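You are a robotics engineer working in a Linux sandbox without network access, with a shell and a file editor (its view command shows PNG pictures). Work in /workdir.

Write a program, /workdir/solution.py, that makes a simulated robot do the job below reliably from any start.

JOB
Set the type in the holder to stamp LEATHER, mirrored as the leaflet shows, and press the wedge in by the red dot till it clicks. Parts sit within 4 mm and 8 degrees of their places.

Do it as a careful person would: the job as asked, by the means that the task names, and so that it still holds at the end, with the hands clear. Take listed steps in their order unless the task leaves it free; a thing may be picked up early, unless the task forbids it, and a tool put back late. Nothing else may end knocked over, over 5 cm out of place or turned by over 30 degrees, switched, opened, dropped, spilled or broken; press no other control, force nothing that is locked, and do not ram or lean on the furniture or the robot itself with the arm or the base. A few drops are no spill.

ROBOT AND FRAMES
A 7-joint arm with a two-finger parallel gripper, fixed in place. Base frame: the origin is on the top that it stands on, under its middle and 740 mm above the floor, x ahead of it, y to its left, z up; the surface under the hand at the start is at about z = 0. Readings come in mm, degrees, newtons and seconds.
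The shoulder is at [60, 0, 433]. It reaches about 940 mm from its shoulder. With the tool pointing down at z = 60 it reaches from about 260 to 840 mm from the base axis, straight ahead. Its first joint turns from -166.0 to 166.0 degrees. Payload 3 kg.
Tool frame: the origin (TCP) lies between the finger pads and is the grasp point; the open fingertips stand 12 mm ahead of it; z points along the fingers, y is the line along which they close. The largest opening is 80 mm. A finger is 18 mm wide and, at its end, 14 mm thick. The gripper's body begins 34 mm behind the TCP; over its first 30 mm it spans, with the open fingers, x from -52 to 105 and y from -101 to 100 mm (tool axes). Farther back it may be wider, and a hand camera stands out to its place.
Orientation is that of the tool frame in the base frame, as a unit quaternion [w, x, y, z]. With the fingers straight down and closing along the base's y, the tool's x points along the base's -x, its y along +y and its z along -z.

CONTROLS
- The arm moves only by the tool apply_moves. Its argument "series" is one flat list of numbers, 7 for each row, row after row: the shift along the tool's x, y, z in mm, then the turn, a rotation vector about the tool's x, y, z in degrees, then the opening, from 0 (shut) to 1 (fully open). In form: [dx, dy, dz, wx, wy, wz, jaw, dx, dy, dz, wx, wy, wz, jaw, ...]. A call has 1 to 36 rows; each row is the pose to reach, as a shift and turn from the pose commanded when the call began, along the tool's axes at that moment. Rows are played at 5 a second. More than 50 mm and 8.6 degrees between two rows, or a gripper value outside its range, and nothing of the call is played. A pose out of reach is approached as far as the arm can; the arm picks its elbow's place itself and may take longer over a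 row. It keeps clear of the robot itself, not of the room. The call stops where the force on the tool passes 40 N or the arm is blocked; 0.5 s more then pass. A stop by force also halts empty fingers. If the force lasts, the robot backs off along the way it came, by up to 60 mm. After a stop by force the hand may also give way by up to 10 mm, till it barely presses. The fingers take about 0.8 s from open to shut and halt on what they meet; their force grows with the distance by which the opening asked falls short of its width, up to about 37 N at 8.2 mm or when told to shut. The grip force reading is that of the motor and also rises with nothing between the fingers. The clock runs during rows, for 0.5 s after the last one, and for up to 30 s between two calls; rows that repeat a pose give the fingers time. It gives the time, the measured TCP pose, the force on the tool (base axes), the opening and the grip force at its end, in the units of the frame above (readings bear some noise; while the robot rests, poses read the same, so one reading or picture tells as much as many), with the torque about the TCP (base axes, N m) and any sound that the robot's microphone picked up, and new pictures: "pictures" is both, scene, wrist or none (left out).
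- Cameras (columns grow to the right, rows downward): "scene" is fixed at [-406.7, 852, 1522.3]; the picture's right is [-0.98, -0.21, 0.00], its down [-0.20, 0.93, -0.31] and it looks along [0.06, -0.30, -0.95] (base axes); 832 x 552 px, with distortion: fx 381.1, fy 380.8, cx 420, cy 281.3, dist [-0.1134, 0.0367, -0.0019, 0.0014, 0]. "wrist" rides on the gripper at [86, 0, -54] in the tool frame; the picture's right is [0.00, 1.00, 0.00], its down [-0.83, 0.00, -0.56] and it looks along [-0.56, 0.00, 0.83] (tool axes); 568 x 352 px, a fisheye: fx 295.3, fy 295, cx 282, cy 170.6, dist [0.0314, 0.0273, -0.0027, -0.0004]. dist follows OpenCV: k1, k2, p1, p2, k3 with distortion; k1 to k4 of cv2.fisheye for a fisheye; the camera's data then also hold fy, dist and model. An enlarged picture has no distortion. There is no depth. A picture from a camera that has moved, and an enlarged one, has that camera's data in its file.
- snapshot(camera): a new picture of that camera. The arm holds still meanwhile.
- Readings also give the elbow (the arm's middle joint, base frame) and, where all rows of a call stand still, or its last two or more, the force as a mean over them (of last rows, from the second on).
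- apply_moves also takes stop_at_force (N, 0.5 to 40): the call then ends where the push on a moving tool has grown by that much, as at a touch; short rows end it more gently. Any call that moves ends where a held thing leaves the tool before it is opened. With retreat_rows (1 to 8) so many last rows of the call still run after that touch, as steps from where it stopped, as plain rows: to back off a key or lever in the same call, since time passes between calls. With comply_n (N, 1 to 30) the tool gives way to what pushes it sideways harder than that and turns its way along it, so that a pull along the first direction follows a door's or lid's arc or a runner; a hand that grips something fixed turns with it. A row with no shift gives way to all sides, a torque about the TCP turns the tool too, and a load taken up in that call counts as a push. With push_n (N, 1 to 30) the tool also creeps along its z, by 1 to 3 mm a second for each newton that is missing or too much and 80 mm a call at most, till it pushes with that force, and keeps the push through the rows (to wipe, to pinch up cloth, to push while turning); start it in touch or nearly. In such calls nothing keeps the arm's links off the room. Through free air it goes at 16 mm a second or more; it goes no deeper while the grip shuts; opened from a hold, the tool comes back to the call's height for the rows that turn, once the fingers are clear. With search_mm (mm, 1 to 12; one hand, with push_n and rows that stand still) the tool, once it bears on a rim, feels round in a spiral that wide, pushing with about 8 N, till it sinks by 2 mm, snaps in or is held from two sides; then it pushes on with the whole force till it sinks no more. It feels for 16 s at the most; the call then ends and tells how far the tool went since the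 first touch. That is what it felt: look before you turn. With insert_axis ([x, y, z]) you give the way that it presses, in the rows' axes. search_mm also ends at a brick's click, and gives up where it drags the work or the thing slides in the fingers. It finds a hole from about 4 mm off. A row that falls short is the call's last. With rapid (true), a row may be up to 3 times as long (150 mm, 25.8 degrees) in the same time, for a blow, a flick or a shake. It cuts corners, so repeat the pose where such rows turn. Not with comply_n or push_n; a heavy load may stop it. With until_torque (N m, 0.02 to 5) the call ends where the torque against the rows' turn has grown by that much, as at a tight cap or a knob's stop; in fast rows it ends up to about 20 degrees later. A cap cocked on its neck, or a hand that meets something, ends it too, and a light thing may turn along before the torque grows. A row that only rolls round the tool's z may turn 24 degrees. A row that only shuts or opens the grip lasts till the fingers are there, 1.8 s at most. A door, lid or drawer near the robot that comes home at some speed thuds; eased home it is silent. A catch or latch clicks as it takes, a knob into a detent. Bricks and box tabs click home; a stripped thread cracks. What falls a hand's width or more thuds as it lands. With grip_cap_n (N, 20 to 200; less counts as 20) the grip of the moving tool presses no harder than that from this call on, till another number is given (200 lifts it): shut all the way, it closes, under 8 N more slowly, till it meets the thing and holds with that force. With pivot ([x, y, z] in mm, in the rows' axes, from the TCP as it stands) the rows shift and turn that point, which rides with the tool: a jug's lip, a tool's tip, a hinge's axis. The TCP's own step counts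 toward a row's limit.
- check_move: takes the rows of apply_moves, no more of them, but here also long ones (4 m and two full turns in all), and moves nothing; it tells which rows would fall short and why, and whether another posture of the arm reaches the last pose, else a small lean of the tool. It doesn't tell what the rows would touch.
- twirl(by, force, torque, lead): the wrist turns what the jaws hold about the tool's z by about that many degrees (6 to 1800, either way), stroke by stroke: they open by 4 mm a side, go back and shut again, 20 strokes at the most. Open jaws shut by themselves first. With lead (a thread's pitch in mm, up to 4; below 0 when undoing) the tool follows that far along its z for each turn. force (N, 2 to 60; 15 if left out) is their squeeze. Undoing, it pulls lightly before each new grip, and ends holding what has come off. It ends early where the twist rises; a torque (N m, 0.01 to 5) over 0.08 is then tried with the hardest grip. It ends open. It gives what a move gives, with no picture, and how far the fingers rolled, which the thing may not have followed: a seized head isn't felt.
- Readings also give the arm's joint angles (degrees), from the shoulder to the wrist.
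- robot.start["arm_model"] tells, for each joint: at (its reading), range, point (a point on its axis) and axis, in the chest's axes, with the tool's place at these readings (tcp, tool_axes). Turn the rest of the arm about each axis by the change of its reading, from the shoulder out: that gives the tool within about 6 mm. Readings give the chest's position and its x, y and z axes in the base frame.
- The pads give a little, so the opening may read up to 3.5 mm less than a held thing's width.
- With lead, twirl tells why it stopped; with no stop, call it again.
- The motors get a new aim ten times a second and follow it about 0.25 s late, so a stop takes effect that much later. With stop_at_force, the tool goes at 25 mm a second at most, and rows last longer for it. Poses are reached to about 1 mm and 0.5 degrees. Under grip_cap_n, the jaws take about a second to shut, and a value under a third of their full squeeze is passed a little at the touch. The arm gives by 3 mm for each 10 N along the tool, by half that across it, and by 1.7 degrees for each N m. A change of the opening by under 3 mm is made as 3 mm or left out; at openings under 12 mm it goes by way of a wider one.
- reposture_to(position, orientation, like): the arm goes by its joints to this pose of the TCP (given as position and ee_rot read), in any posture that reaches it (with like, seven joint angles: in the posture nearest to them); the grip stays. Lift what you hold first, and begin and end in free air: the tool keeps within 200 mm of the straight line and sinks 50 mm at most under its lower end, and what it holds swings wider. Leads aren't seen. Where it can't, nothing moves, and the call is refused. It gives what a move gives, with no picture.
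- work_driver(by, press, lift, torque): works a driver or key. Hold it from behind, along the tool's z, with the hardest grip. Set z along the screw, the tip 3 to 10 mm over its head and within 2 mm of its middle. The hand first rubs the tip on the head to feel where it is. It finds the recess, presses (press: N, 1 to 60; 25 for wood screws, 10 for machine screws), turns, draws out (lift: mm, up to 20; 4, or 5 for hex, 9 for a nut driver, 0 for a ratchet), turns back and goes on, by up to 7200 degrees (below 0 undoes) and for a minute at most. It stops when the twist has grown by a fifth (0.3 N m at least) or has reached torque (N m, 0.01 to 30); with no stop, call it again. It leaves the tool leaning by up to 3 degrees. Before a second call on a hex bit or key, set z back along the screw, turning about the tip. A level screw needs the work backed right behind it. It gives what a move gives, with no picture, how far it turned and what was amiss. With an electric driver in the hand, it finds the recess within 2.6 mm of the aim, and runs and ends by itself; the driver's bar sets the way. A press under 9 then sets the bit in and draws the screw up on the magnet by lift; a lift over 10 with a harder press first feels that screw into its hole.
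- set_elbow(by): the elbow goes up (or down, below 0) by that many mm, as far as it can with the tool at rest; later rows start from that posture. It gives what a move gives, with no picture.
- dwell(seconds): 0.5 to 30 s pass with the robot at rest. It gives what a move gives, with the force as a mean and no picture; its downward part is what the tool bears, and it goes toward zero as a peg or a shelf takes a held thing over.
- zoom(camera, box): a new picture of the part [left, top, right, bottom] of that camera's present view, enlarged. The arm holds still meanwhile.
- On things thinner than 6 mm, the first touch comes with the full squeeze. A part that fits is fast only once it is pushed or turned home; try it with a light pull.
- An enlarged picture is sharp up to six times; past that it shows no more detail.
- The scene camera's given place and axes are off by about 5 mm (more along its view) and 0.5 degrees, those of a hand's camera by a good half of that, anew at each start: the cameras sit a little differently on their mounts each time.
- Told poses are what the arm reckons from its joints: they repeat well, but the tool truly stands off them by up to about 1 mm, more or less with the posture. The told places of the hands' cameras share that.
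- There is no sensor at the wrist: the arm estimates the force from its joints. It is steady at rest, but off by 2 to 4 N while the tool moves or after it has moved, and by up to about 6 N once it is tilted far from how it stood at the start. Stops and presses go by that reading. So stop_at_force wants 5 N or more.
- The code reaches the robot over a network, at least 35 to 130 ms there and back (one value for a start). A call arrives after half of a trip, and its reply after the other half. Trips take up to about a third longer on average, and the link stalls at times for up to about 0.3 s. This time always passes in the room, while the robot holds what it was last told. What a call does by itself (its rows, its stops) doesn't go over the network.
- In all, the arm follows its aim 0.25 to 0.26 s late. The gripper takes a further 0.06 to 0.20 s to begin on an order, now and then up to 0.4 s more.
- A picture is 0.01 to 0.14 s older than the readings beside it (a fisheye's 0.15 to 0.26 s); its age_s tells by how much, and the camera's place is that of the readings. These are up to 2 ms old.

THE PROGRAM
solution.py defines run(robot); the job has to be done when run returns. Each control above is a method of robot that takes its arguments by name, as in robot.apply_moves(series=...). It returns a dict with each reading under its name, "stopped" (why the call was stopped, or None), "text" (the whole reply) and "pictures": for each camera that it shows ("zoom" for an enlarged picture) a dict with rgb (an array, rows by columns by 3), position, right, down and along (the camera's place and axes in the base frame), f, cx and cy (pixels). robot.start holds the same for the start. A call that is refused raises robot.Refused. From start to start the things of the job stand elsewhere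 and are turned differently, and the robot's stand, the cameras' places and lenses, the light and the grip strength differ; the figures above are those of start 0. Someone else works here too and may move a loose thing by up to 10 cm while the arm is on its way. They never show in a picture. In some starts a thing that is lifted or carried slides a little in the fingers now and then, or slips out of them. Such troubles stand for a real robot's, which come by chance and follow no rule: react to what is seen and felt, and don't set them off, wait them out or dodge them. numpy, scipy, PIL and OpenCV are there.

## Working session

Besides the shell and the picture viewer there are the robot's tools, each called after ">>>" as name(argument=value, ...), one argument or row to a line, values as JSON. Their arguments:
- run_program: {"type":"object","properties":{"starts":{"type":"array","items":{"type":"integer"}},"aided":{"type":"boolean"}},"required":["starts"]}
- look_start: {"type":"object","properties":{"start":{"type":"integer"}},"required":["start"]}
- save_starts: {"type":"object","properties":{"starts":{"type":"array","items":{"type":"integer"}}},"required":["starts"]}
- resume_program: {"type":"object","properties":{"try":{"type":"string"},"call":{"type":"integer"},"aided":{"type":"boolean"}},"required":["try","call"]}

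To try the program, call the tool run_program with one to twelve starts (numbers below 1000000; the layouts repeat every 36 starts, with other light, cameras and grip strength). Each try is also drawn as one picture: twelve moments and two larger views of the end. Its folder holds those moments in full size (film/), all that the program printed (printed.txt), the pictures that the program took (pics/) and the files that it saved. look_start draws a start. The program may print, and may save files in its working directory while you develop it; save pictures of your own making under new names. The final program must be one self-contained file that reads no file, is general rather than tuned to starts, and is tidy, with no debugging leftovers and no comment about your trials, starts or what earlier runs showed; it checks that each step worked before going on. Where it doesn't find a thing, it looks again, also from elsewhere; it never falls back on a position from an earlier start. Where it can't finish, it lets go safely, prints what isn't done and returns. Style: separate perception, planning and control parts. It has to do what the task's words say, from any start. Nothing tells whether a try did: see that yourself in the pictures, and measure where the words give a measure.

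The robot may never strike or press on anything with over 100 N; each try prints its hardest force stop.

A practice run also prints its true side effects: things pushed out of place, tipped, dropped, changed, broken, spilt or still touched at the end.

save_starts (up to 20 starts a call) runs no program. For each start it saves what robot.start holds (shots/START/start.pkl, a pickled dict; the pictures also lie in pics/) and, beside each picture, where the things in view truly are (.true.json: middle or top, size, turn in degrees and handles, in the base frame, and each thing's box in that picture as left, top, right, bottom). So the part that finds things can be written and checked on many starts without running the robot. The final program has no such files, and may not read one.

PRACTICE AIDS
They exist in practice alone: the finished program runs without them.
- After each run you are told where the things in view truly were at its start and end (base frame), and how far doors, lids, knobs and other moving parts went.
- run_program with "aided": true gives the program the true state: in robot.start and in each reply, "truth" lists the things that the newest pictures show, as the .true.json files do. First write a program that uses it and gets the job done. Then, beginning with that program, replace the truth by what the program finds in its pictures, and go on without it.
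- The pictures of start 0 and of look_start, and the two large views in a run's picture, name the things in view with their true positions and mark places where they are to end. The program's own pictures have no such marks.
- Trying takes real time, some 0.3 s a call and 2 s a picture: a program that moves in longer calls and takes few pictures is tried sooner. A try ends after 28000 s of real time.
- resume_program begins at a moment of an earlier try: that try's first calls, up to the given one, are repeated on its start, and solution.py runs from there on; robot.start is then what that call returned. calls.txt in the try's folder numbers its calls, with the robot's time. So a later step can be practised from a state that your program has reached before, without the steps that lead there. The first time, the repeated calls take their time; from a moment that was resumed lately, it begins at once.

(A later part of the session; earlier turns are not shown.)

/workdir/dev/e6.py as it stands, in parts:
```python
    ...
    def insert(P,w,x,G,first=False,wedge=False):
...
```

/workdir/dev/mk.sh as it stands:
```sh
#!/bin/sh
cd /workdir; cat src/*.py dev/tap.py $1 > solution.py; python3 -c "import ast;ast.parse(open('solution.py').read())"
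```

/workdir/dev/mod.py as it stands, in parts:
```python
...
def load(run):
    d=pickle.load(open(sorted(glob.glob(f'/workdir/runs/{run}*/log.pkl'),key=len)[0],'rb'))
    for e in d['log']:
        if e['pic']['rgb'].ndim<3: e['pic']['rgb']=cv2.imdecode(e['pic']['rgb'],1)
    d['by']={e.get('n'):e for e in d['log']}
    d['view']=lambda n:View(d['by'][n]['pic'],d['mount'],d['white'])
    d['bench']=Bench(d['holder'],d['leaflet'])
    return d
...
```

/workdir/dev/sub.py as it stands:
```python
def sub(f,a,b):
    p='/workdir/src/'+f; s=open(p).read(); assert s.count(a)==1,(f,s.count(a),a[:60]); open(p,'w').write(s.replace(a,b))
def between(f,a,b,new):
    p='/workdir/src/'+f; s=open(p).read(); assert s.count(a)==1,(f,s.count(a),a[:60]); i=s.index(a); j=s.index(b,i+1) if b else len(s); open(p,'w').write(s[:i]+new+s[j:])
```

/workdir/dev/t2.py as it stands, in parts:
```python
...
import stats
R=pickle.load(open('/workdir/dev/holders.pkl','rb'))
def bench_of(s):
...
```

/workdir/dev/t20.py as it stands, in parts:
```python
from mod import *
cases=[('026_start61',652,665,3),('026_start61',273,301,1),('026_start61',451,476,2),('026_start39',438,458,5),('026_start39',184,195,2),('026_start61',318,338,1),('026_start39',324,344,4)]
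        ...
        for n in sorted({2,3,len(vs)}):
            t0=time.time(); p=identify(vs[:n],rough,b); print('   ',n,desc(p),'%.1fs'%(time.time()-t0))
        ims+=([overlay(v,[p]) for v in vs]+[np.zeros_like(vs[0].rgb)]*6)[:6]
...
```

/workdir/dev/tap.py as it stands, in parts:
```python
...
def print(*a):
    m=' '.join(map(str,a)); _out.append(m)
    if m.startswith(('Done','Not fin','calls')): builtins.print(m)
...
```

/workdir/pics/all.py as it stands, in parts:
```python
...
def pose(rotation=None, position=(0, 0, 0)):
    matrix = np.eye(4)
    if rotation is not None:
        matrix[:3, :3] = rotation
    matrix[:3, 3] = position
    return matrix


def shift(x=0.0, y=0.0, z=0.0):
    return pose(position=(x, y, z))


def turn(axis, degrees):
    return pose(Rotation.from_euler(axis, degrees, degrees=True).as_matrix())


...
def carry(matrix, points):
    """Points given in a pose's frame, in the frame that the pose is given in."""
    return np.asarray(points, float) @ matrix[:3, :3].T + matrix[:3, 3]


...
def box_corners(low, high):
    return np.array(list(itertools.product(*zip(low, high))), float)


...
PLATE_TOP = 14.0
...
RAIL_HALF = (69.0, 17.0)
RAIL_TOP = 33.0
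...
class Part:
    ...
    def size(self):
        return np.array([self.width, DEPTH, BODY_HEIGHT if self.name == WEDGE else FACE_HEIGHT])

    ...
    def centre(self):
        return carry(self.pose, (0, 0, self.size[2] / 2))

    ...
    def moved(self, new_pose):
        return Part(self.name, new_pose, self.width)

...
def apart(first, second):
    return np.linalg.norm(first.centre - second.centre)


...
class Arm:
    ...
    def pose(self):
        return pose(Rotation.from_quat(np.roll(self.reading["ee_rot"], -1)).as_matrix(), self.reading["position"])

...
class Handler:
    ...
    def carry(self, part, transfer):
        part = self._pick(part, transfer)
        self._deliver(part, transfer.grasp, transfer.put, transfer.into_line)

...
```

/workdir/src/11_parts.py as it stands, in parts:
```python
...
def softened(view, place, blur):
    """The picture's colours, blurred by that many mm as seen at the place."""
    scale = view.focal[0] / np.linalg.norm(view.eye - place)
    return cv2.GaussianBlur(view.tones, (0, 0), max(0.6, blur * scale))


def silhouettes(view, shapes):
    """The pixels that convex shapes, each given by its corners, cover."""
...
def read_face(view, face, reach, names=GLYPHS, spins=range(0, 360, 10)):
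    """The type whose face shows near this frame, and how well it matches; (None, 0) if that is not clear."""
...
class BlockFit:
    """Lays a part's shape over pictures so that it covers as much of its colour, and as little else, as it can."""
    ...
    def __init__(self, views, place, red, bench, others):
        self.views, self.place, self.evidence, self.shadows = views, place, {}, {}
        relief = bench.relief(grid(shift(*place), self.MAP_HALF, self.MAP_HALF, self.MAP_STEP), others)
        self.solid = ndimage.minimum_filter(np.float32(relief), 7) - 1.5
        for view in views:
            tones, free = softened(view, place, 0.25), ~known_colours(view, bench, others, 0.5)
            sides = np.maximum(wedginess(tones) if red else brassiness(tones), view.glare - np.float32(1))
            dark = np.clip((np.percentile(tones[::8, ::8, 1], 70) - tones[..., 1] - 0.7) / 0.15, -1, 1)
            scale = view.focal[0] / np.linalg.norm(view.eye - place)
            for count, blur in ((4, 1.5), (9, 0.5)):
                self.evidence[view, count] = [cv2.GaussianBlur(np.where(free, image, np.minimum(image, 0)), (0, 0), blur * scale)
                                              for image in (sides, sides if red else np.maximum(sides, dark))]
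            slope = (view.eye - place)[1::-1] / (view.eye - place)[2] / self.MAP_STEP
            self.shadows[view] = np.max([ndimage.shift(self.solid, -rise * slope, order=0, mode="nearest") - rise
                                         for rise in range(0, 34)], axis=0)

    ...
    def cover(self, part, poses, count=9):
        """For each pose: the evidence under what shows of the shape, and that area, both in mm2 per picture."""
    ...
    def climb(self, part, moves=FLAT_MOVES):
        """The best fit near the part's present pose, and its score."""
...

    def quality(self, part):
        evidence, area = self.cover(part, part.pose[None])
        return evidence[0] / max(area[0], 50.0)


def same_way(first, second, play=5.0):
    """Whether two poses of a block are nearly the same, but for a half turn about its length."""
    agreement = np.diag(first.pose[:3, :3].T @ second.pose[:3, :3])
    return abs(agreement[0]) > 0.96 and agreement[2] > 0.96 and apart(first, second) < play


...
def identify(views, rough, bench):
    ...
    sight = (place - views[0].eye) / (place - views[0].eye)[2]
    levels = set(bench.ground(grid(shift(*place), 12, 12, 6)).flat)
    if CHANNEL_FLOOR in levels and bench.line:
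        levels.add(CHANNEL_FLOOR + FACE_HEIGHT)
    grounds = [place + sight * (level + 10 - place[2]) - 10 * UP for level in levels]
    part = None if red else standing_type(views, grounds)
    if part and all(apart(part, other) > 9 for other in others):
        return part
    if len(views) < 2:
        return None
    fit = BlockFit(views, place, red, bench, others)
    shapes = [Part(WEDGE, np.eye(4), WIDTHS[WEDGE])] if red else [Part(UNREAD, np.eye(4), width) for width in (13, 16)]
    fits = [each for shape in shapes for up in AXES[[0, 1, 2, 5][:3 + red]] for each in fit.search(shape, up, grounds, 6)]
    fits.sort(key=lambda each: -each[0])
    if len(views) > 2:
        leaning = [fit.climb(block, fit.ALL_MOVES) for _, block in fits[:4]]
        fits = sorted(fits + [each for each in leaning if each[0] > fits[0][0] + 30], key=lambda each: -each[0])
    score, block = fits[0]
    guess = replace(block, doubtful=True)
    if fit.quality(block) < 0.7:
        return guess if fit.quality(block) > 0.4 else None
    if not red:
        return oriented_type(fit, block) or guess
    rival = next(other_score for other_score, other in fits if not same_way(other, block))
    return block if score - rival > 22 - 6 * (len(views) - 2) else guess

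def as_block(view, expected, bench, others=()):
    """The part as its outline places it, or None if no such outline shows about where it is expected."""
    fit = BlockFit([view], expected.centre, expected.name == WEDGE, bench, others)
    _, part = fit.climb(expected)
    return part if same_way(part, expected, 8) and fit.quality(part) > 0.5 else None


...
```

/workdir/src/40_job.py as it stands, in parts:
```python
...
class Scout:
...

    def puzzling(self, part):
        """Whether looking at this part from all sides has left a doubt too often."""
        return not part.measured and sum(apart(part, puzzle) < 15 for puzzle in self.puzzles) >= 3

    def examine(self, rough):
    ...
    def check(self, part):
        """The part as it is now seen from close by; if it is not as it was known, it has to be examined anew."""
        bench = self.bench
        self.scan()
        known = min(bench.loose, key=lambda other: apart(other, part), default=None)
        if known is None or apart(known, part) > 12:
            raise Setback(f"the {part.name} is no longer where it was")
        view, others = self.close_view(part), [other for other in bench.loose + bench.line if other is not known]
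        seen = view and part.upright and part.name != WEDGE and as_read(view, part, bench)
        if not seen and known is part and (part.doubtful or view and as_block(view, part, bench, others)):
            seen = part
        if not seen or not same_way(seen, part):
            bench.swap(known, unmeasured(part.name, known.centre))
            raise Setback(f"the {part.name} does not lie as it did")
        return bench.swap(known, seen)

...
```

View /workdir/pics/m.png

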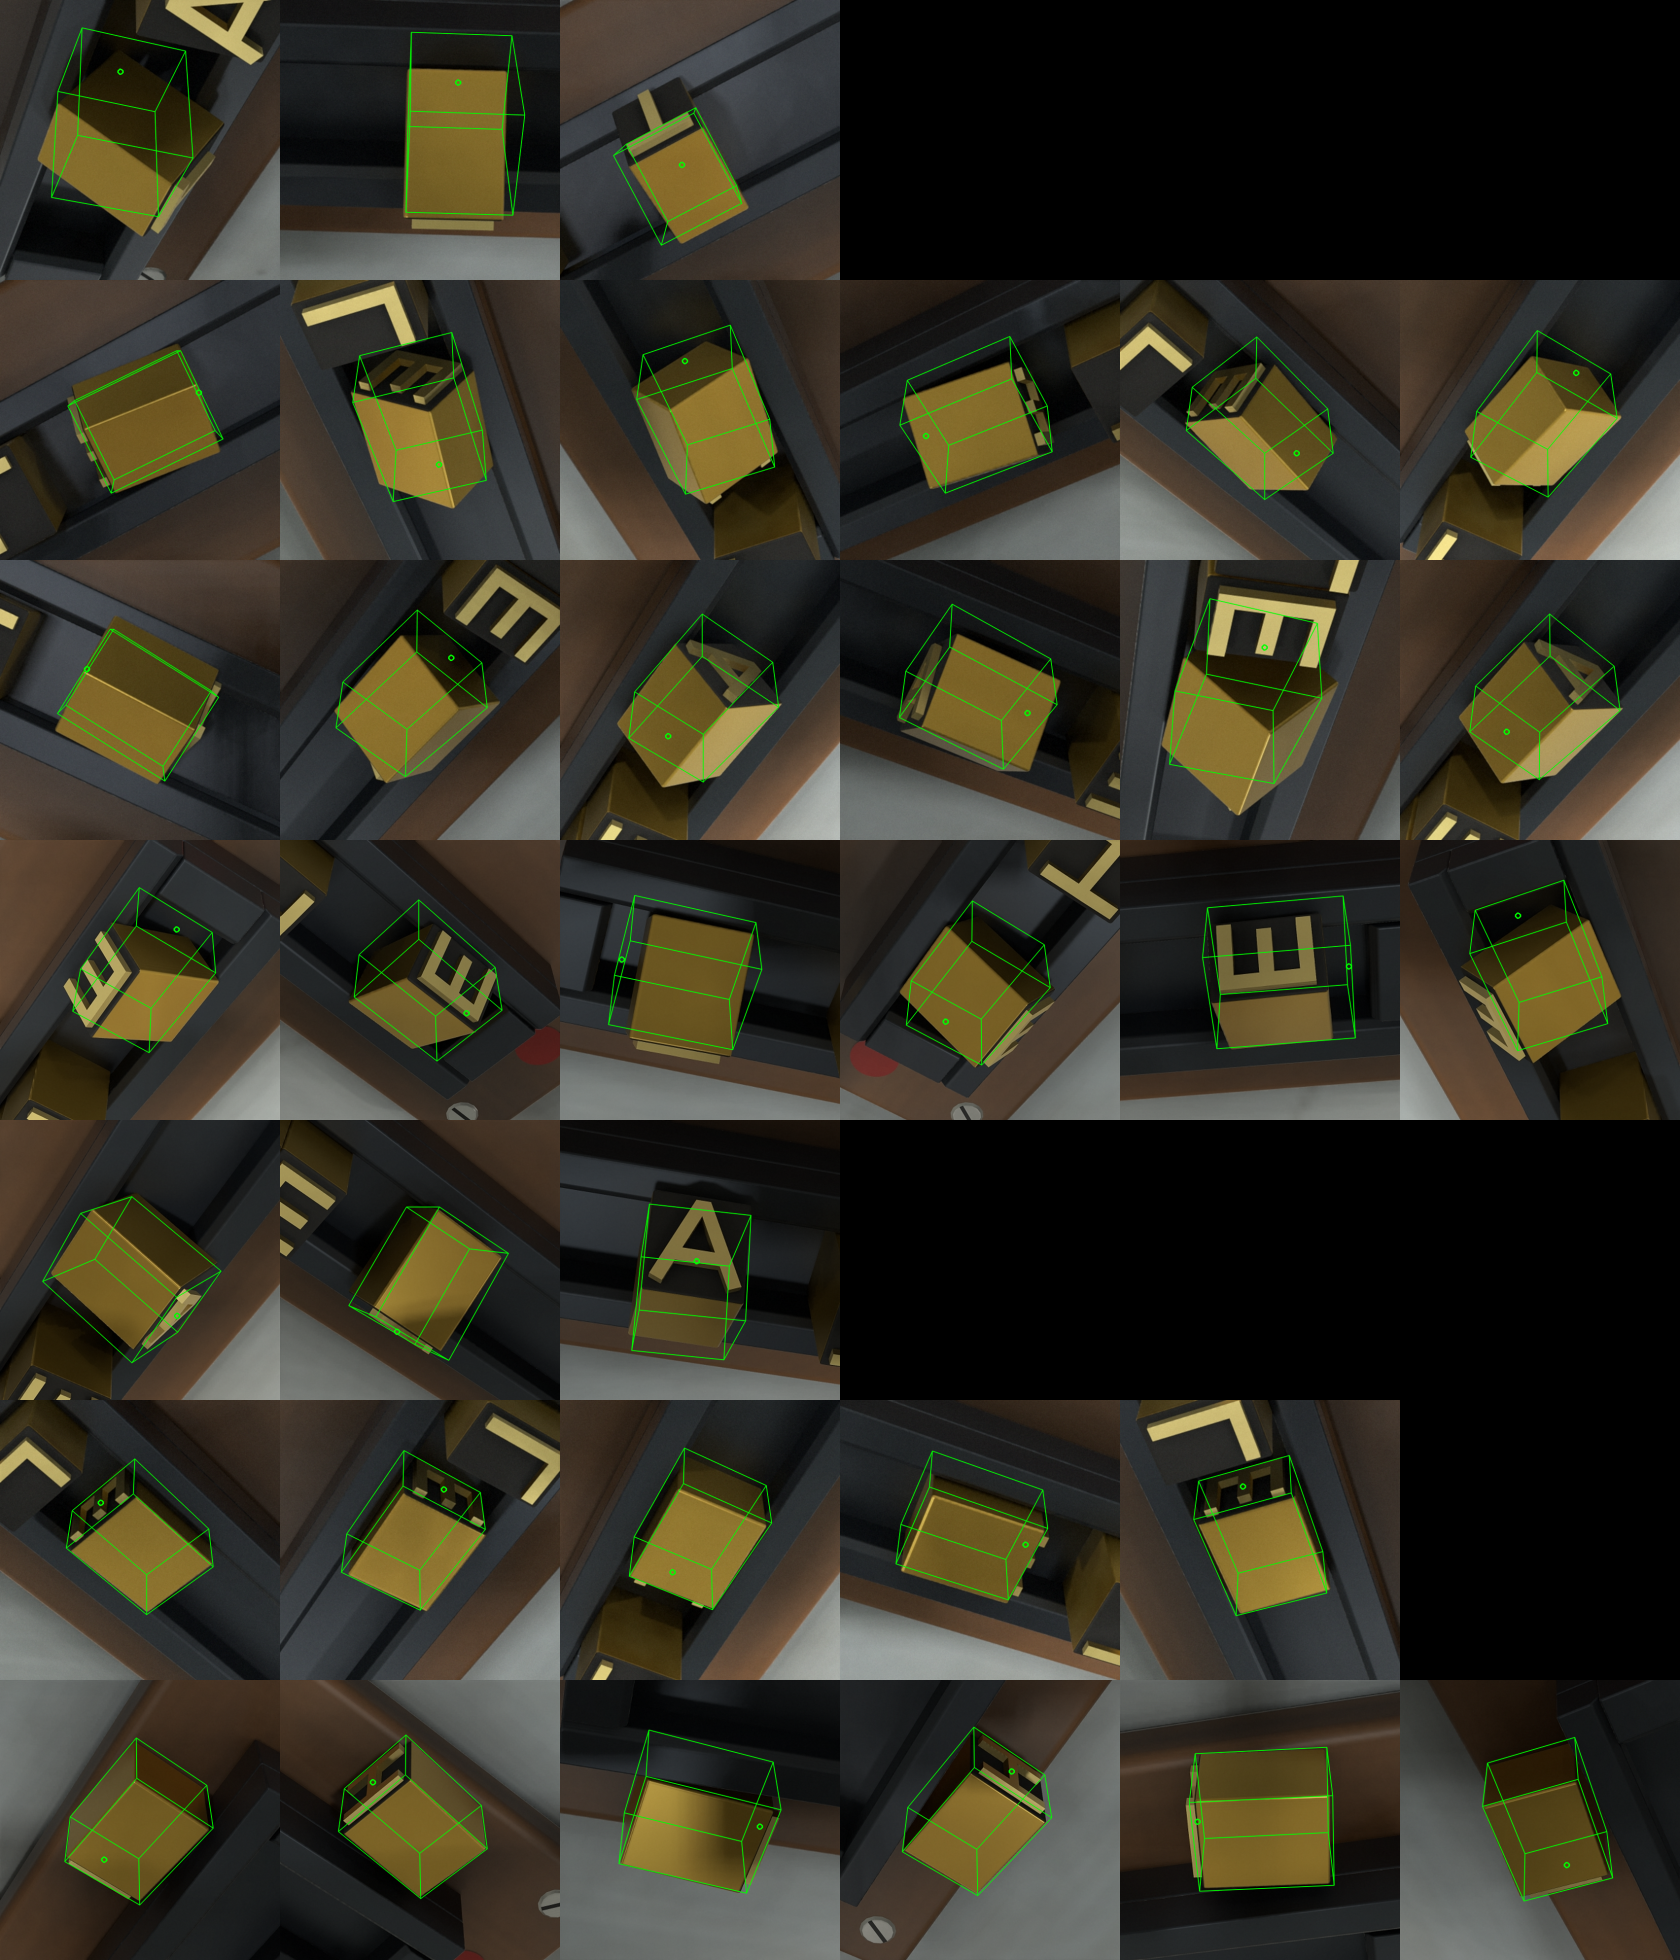

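```bash
cd /workdir && cat > /tmp/e2.py <<'E'
import sys; sys.path.insert(0,'/workdir/dev')
from sub import *
sub('11_parts.py','''            scale = view.focal[0] / np.linalg.norm(view.eye - place)
            for count, blur''','''            dark[silhouettes(view, [rails]) & (dark > 0)] = 0
            scale = view.focal[0] / np.linalg.norm(view.eye - place)
            for count, blur''')
sub('11_parts.py','''        for view in views:
            tones, free =''','''        rails = carry(bench.holder, box_corners((*np.negative(RAIL_HALF), PLATE_TOP), (*RAIL_HALF, RAIL_TOP)))
        for view in views:
            tones, free =''')
sub('11_parts.py','''    def quality(self, part):''','''    def search_leaning(self, shape, centre):
        """Good fits of the shape in any attitude, near this centre."""
        turns = np.array([pose(each) for each in Rotation.random(400, random_state=0).as_matrix()])
        poses = np.repeat((turns @ shift(z=-shape.size[2] / 2))[:, None], 18, axis=1)
        poses[:, :, :3, 3] += centre + list(itertools.product((-2.5, 0, 2.5), (-2.5, 0, 2.5), (0, 3.5)))
        scores = self.cover(shape, poses.reshape(-1, 4, 4), 4)[0].reshape(len(turns), -1)
        return [self.climb(shape.moved(poses[best, scores[best].argmax()]), self.ALL_MOVES)
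                for best in np.argsort(scores.max(1))[-5:]]

    def quality(self, part):''')
sub('11_parts.py','''        leaning = [fit.climb(block, fit.ALL_MOVES) for _, block in fits[:4]]
        fits = sorted(fits + [each for each in leaning if each[0] > fits[0][0] + 30], key=lambda each: -each[0])
''','''        leaning = [each for shape in shapes for each in fit.search_leaning(shape, fits[0][1].centre)]
        DBG.append((fits[0][0],fit.quality(fits[0][1]),sorted([(round(s),round(fit.quality(p),2)) for s,p in leaning])[::-1][:4]))
        fits = sorted(fits + [each for each in leaning if each[0] > fits[0][0] + 20], key=lambda each: -each[0])
''')
E
python3 /tmp/e2.py; sed -i 's/^from mod import \*/import mod; mod.DBG=DBG=[]\nfrom mod import */; s/%(time.time()-t0))/%(time.time()-t0),DBG); DBG.clear()/' dev/t20.py; python3 dev/t20.py 0 1 2 3 4 5 6 | sed 's/np.float64//g'
```

```text
0 [244.0, -61.0, 37.0] 57 [24.0, 51.0] 3
    2 unr [243.8 -61.6  35.5] z[ 0. -0. -1.] tilt 180 2.0s []
    3 T [244.1 -61.9  38.5] z[-0.85  0.05  0.53] tilt 58 6.8s [((314.03833191875736), (0.7862575673559101), [(366, (0.83)), (366, (0.83)), (365, (0.83)), (349, (0.73))])]
1 [244.0, -99.0, 35.0] 90 [24.0, 46.0] 6
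    2 unr~ [243.9 -98.8  32. ] z[0.02 1.   0.  ] tilt 90 1.8s []
    3 unr~ [243.6 -99.1  34.9] z[-0.11 -0.99  0.09] tilt 85 6.2s [((450.3037573778701), (0.8539668911279821), [(488, (0.91)), (488, (0.91)), (488, (0.9)), (475, (0.88))])]
    6 unr~ [243.9 -98.8  34.9] z[ 0.12  0.99 -0.05] tilt 93 12.9s [((441.06227804137933), (0.8094114461340209), [(476, (0.91)), (476, (0.91)), (476, (0.91)), (460, (0.88))])]
2 [243.0, -84.0, 36.0] 90 [24.0, 48.0] 6
    2 unr~ [242.2 -84.   32. ] z[-0.01 -1.    0.  ] tilt 90 1.9s []
    3 unr~ [243.  -84.4  34.9] z[ 0.07  1.   -0.06] tilt 93 6.2s [((435.07545970014183), (0.8266483613820834), [(488, (0.84)), (483, (0.83)), (483, (0.83)), (483, (0.83))])]
    6 unr~ [242.9 -85.   35.5] z[0.06 1.   0.02] tilt 89 12.8s [((402.7684531587427), (0.7476739424799904), [(455, (0.81)), (455, (0.81)), (452, (0.8)), (452, (0.8))])]
3 [432.0, 243.0, 36.0] 57 [24.0, 48.0] 6
    2 unr~ [431.  245.7  30.5] z[-1.  0.  0.] tilt 90 1.8s []
    3 E [431.2 243.3  36.3] z[-0.   -0.82  0.57] tilt 55 7.6s [((318.21520856806245), (0.6355342582106375), [(372, (0.76)), (371, (0.76)), (371, (0.76)), (324, (0.66))])]
    6 E [431.2 243.3  36.1] z[-0.   -0.82  0.57] tilt 55 13.5s [((312.53843428431753), (0.6337607946865461), [(388, (0.79)), (388, (0.79)), (388, (0.79)), (388, (0.79))])]
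4 [484.0, 246.0, 37.0] 58 [24.0, 51.0] 3
    2 unr [483.5 245.4  35.5] z[-0. -0. -1.] tilt 180 2.0s []
    3 A [482.8 245.4  37.5] z[-0.01  0.84  0.54] tilt 58 7.3s [((333.8468396390526), (0.6654860932724427), [(400, (0.78)), (400, (0.78)), (386, (0.72)), (386, (0.72))])]
5 [245.0, -99.0, 31.0] 90 [24.0, 38.0] 5
    2 unr~ [244.1 -97.7  30.5] z[-0.01 -1.    0.  ] tilt 90 1.9s []
    3 unr~ [245.2 -97.7  30.5] z[0. 1. 0.] tilt 90 7.6s [((437.1910631163358), (0.823328275646872), [(447, (0.85)), (447, (0.84)), (447, (0.79)), (447, (0.78))])]
    5 E [244.9 -98.   30.8] z[ 0.02 -1.    0.  ] tilt 90 13.0s [((427.7379435376644), (0.8259191040511573), [(439, (0.84)), (439, (0.84)), (438, (0.84)), (438, (0.79))])]
6 [431.0, 215.0, 22.0] 90 [14.0, 30.0] 6
    2 unr~ [429.7 216.2  22. ] z[-0.99  0.14  0.  ] tilt 90 1.5s []
    3 unr~ [429.7 215.9  22. ] z[-0.99  0.13  0.  ] tilt 90 5.5s [((466.9900220309817), (0.84427226928607), [(468, (0.86)), (468, (0.86)), (468, (0.85)), (468, (0.85))])]
    6 unr [429.7 215.9  22. ] z[ 1.  -0.1  0. ] tilt 90 11.3s [((472.6216659256102), (0.8495352499582292), [(474, (0.86)), (474, (0.86)), (474, (0.85)), (474, (0.85))])]
```

View /workdir/pics/m.png

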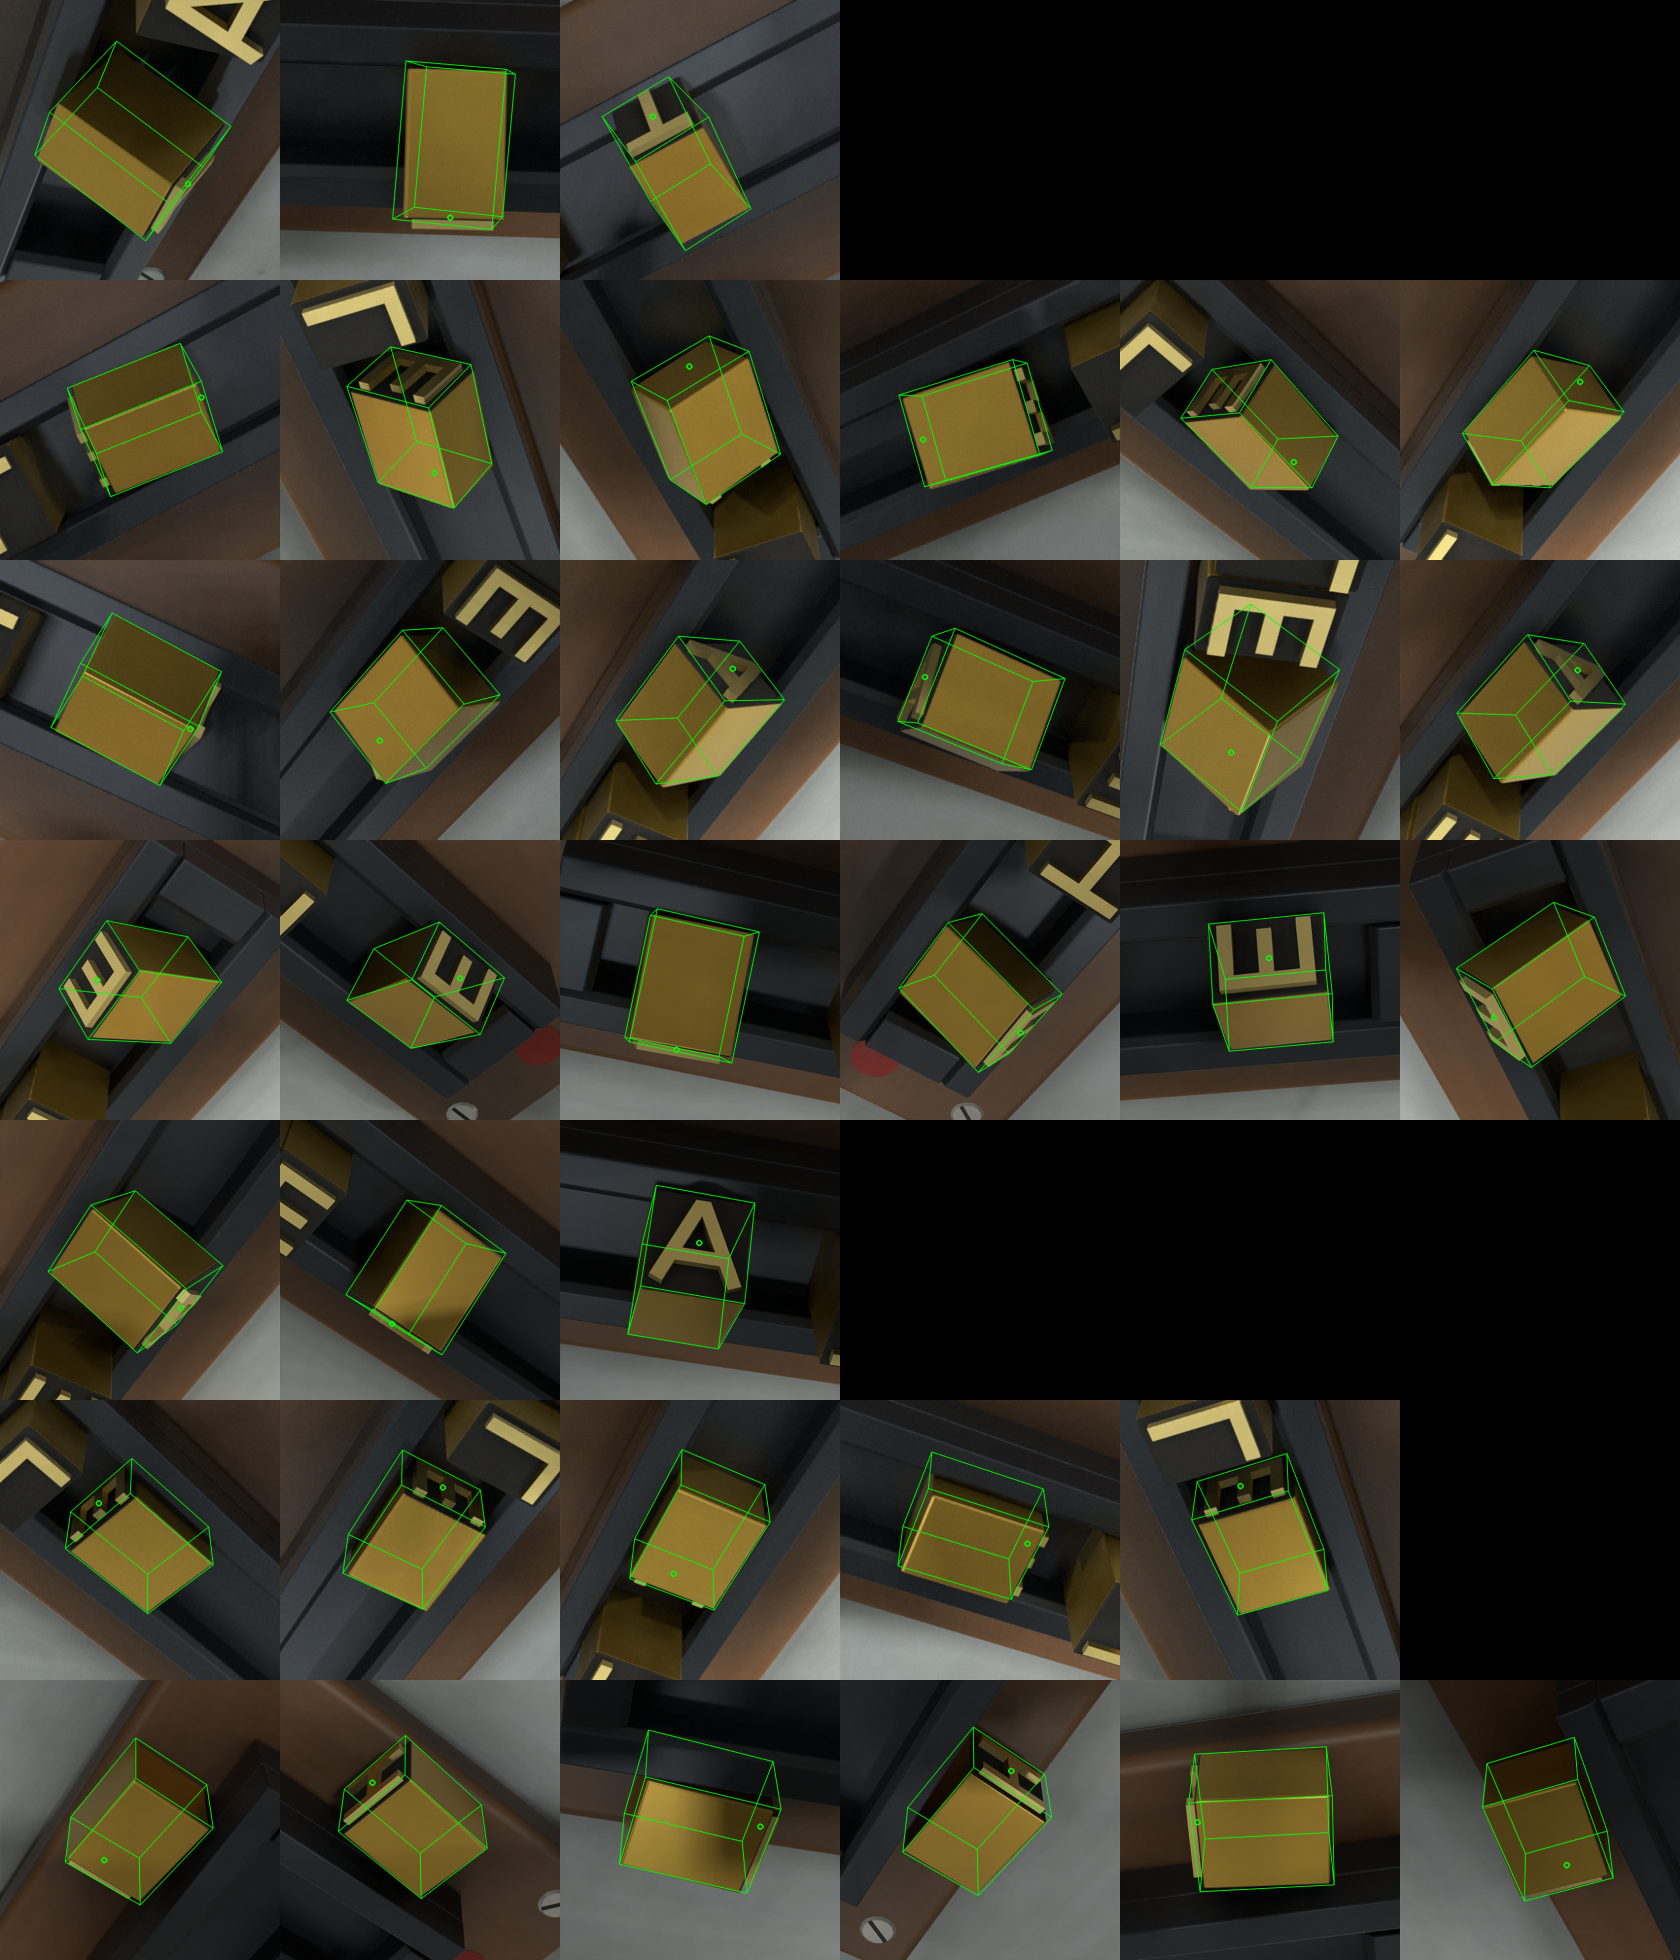

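```bash
cd /workdir && cat > /tmp/e3.py <<'E'
import sys; sys.path.insert(0,'/workdir/dev')
from sub import *
sub('11_parts.py','''        DBG.append((fits[0][0],fit.quality(fits[0][1]),sorted([(round(s),round(fit.quality(p),2)) for s,p in leaning])[::-1][:4]))
''','')
sub('11_parts.py','''    if len(views) < 2:
        return None
    fit =''','''    if len(views) < (3 if any(levels) else 2):
        return None
    fit =''')
sub('40_job.py','''    def puzzling(self, part):
        """Whether looking at this part from all sides has left a doubt too often."""
        return not part.measured and sum(apart(part, puzzle) < 15 for puzzle in self.puzzles) >= 3
''','''    def _doubts(self, part):
        """How often a look at this place has left a doubt."""
        return sum(apart(part, puzzle) < 15 for puzzle in self.puzzles)

    def puzzling(self, part):
        """Whether it is of no use to examine this part once more."""
        return not part.measured and self._doubts(part) >= 4
''')
sub('40_job.py','''        if not seen and known is part and (part.doubtful or view and as_block(view, part, bench, others)):
            seen = part
        if not seen or not same_way(seen, part):
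''','''        hard_to_see = part.doubtful or self._doubts(part) >= 2
        if not seen and known is part and (hard_to_see or view and as_block(view, part, bench, others)):
            seen = part
        if not seen or not same_way(seen, part):
            self.puzzles.append(part)
''')
E
python3 /tmp/e3.py; cat > dev/t23.py <<'E'
from mod import *
# quality of the outline fit on held and standing type
for run in ('026_start61','026_start39','026_start4'):
    d=load(run); b=d['bench']; out=[]
    for e in d['log']:
        if not e['tag'].endswith('_sight_insertion'): continue
        v=d['view'](e['n']); T=pose(Rotation.from_quat(np.roll(e['rot'],-1)).as_matrix(),e['pos'])
        best=(None,0)
        for yaw in (0,180):
            p,s=read_face(v,T@turn('y',180)@turn('z',yaw)@shift(z=0.5),6,spins=(0,))
            if s>best[1]: best=(p,s)
        p=best[0]
        if p is None: out.append('-'); continue
        f=BlockFit([v],p.centre,False,b,[]); _,q=f.climb(p)
        out.append('%s %.2f (%.1f)'%(p.name,f.quality(q),apart(p,q)))
    print(run,out)
E
python3 dev/t23.py
```

```text
026_start61 ['L 0.78 (1.2)', 'E 0.91 (2.1)', '-', 'A 0.83 (1.9)']
026_start39 ['L 0.90 (2.1)', 'E 0.90 (1.7)', 'A 0.91 (2.8)', 'T 0.87 (1.8)', 'H 0.85 (1.5)']
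026_start4 []
```

```bash
cd /workdir && dev/mk.sh
```

```text
(no output)
```

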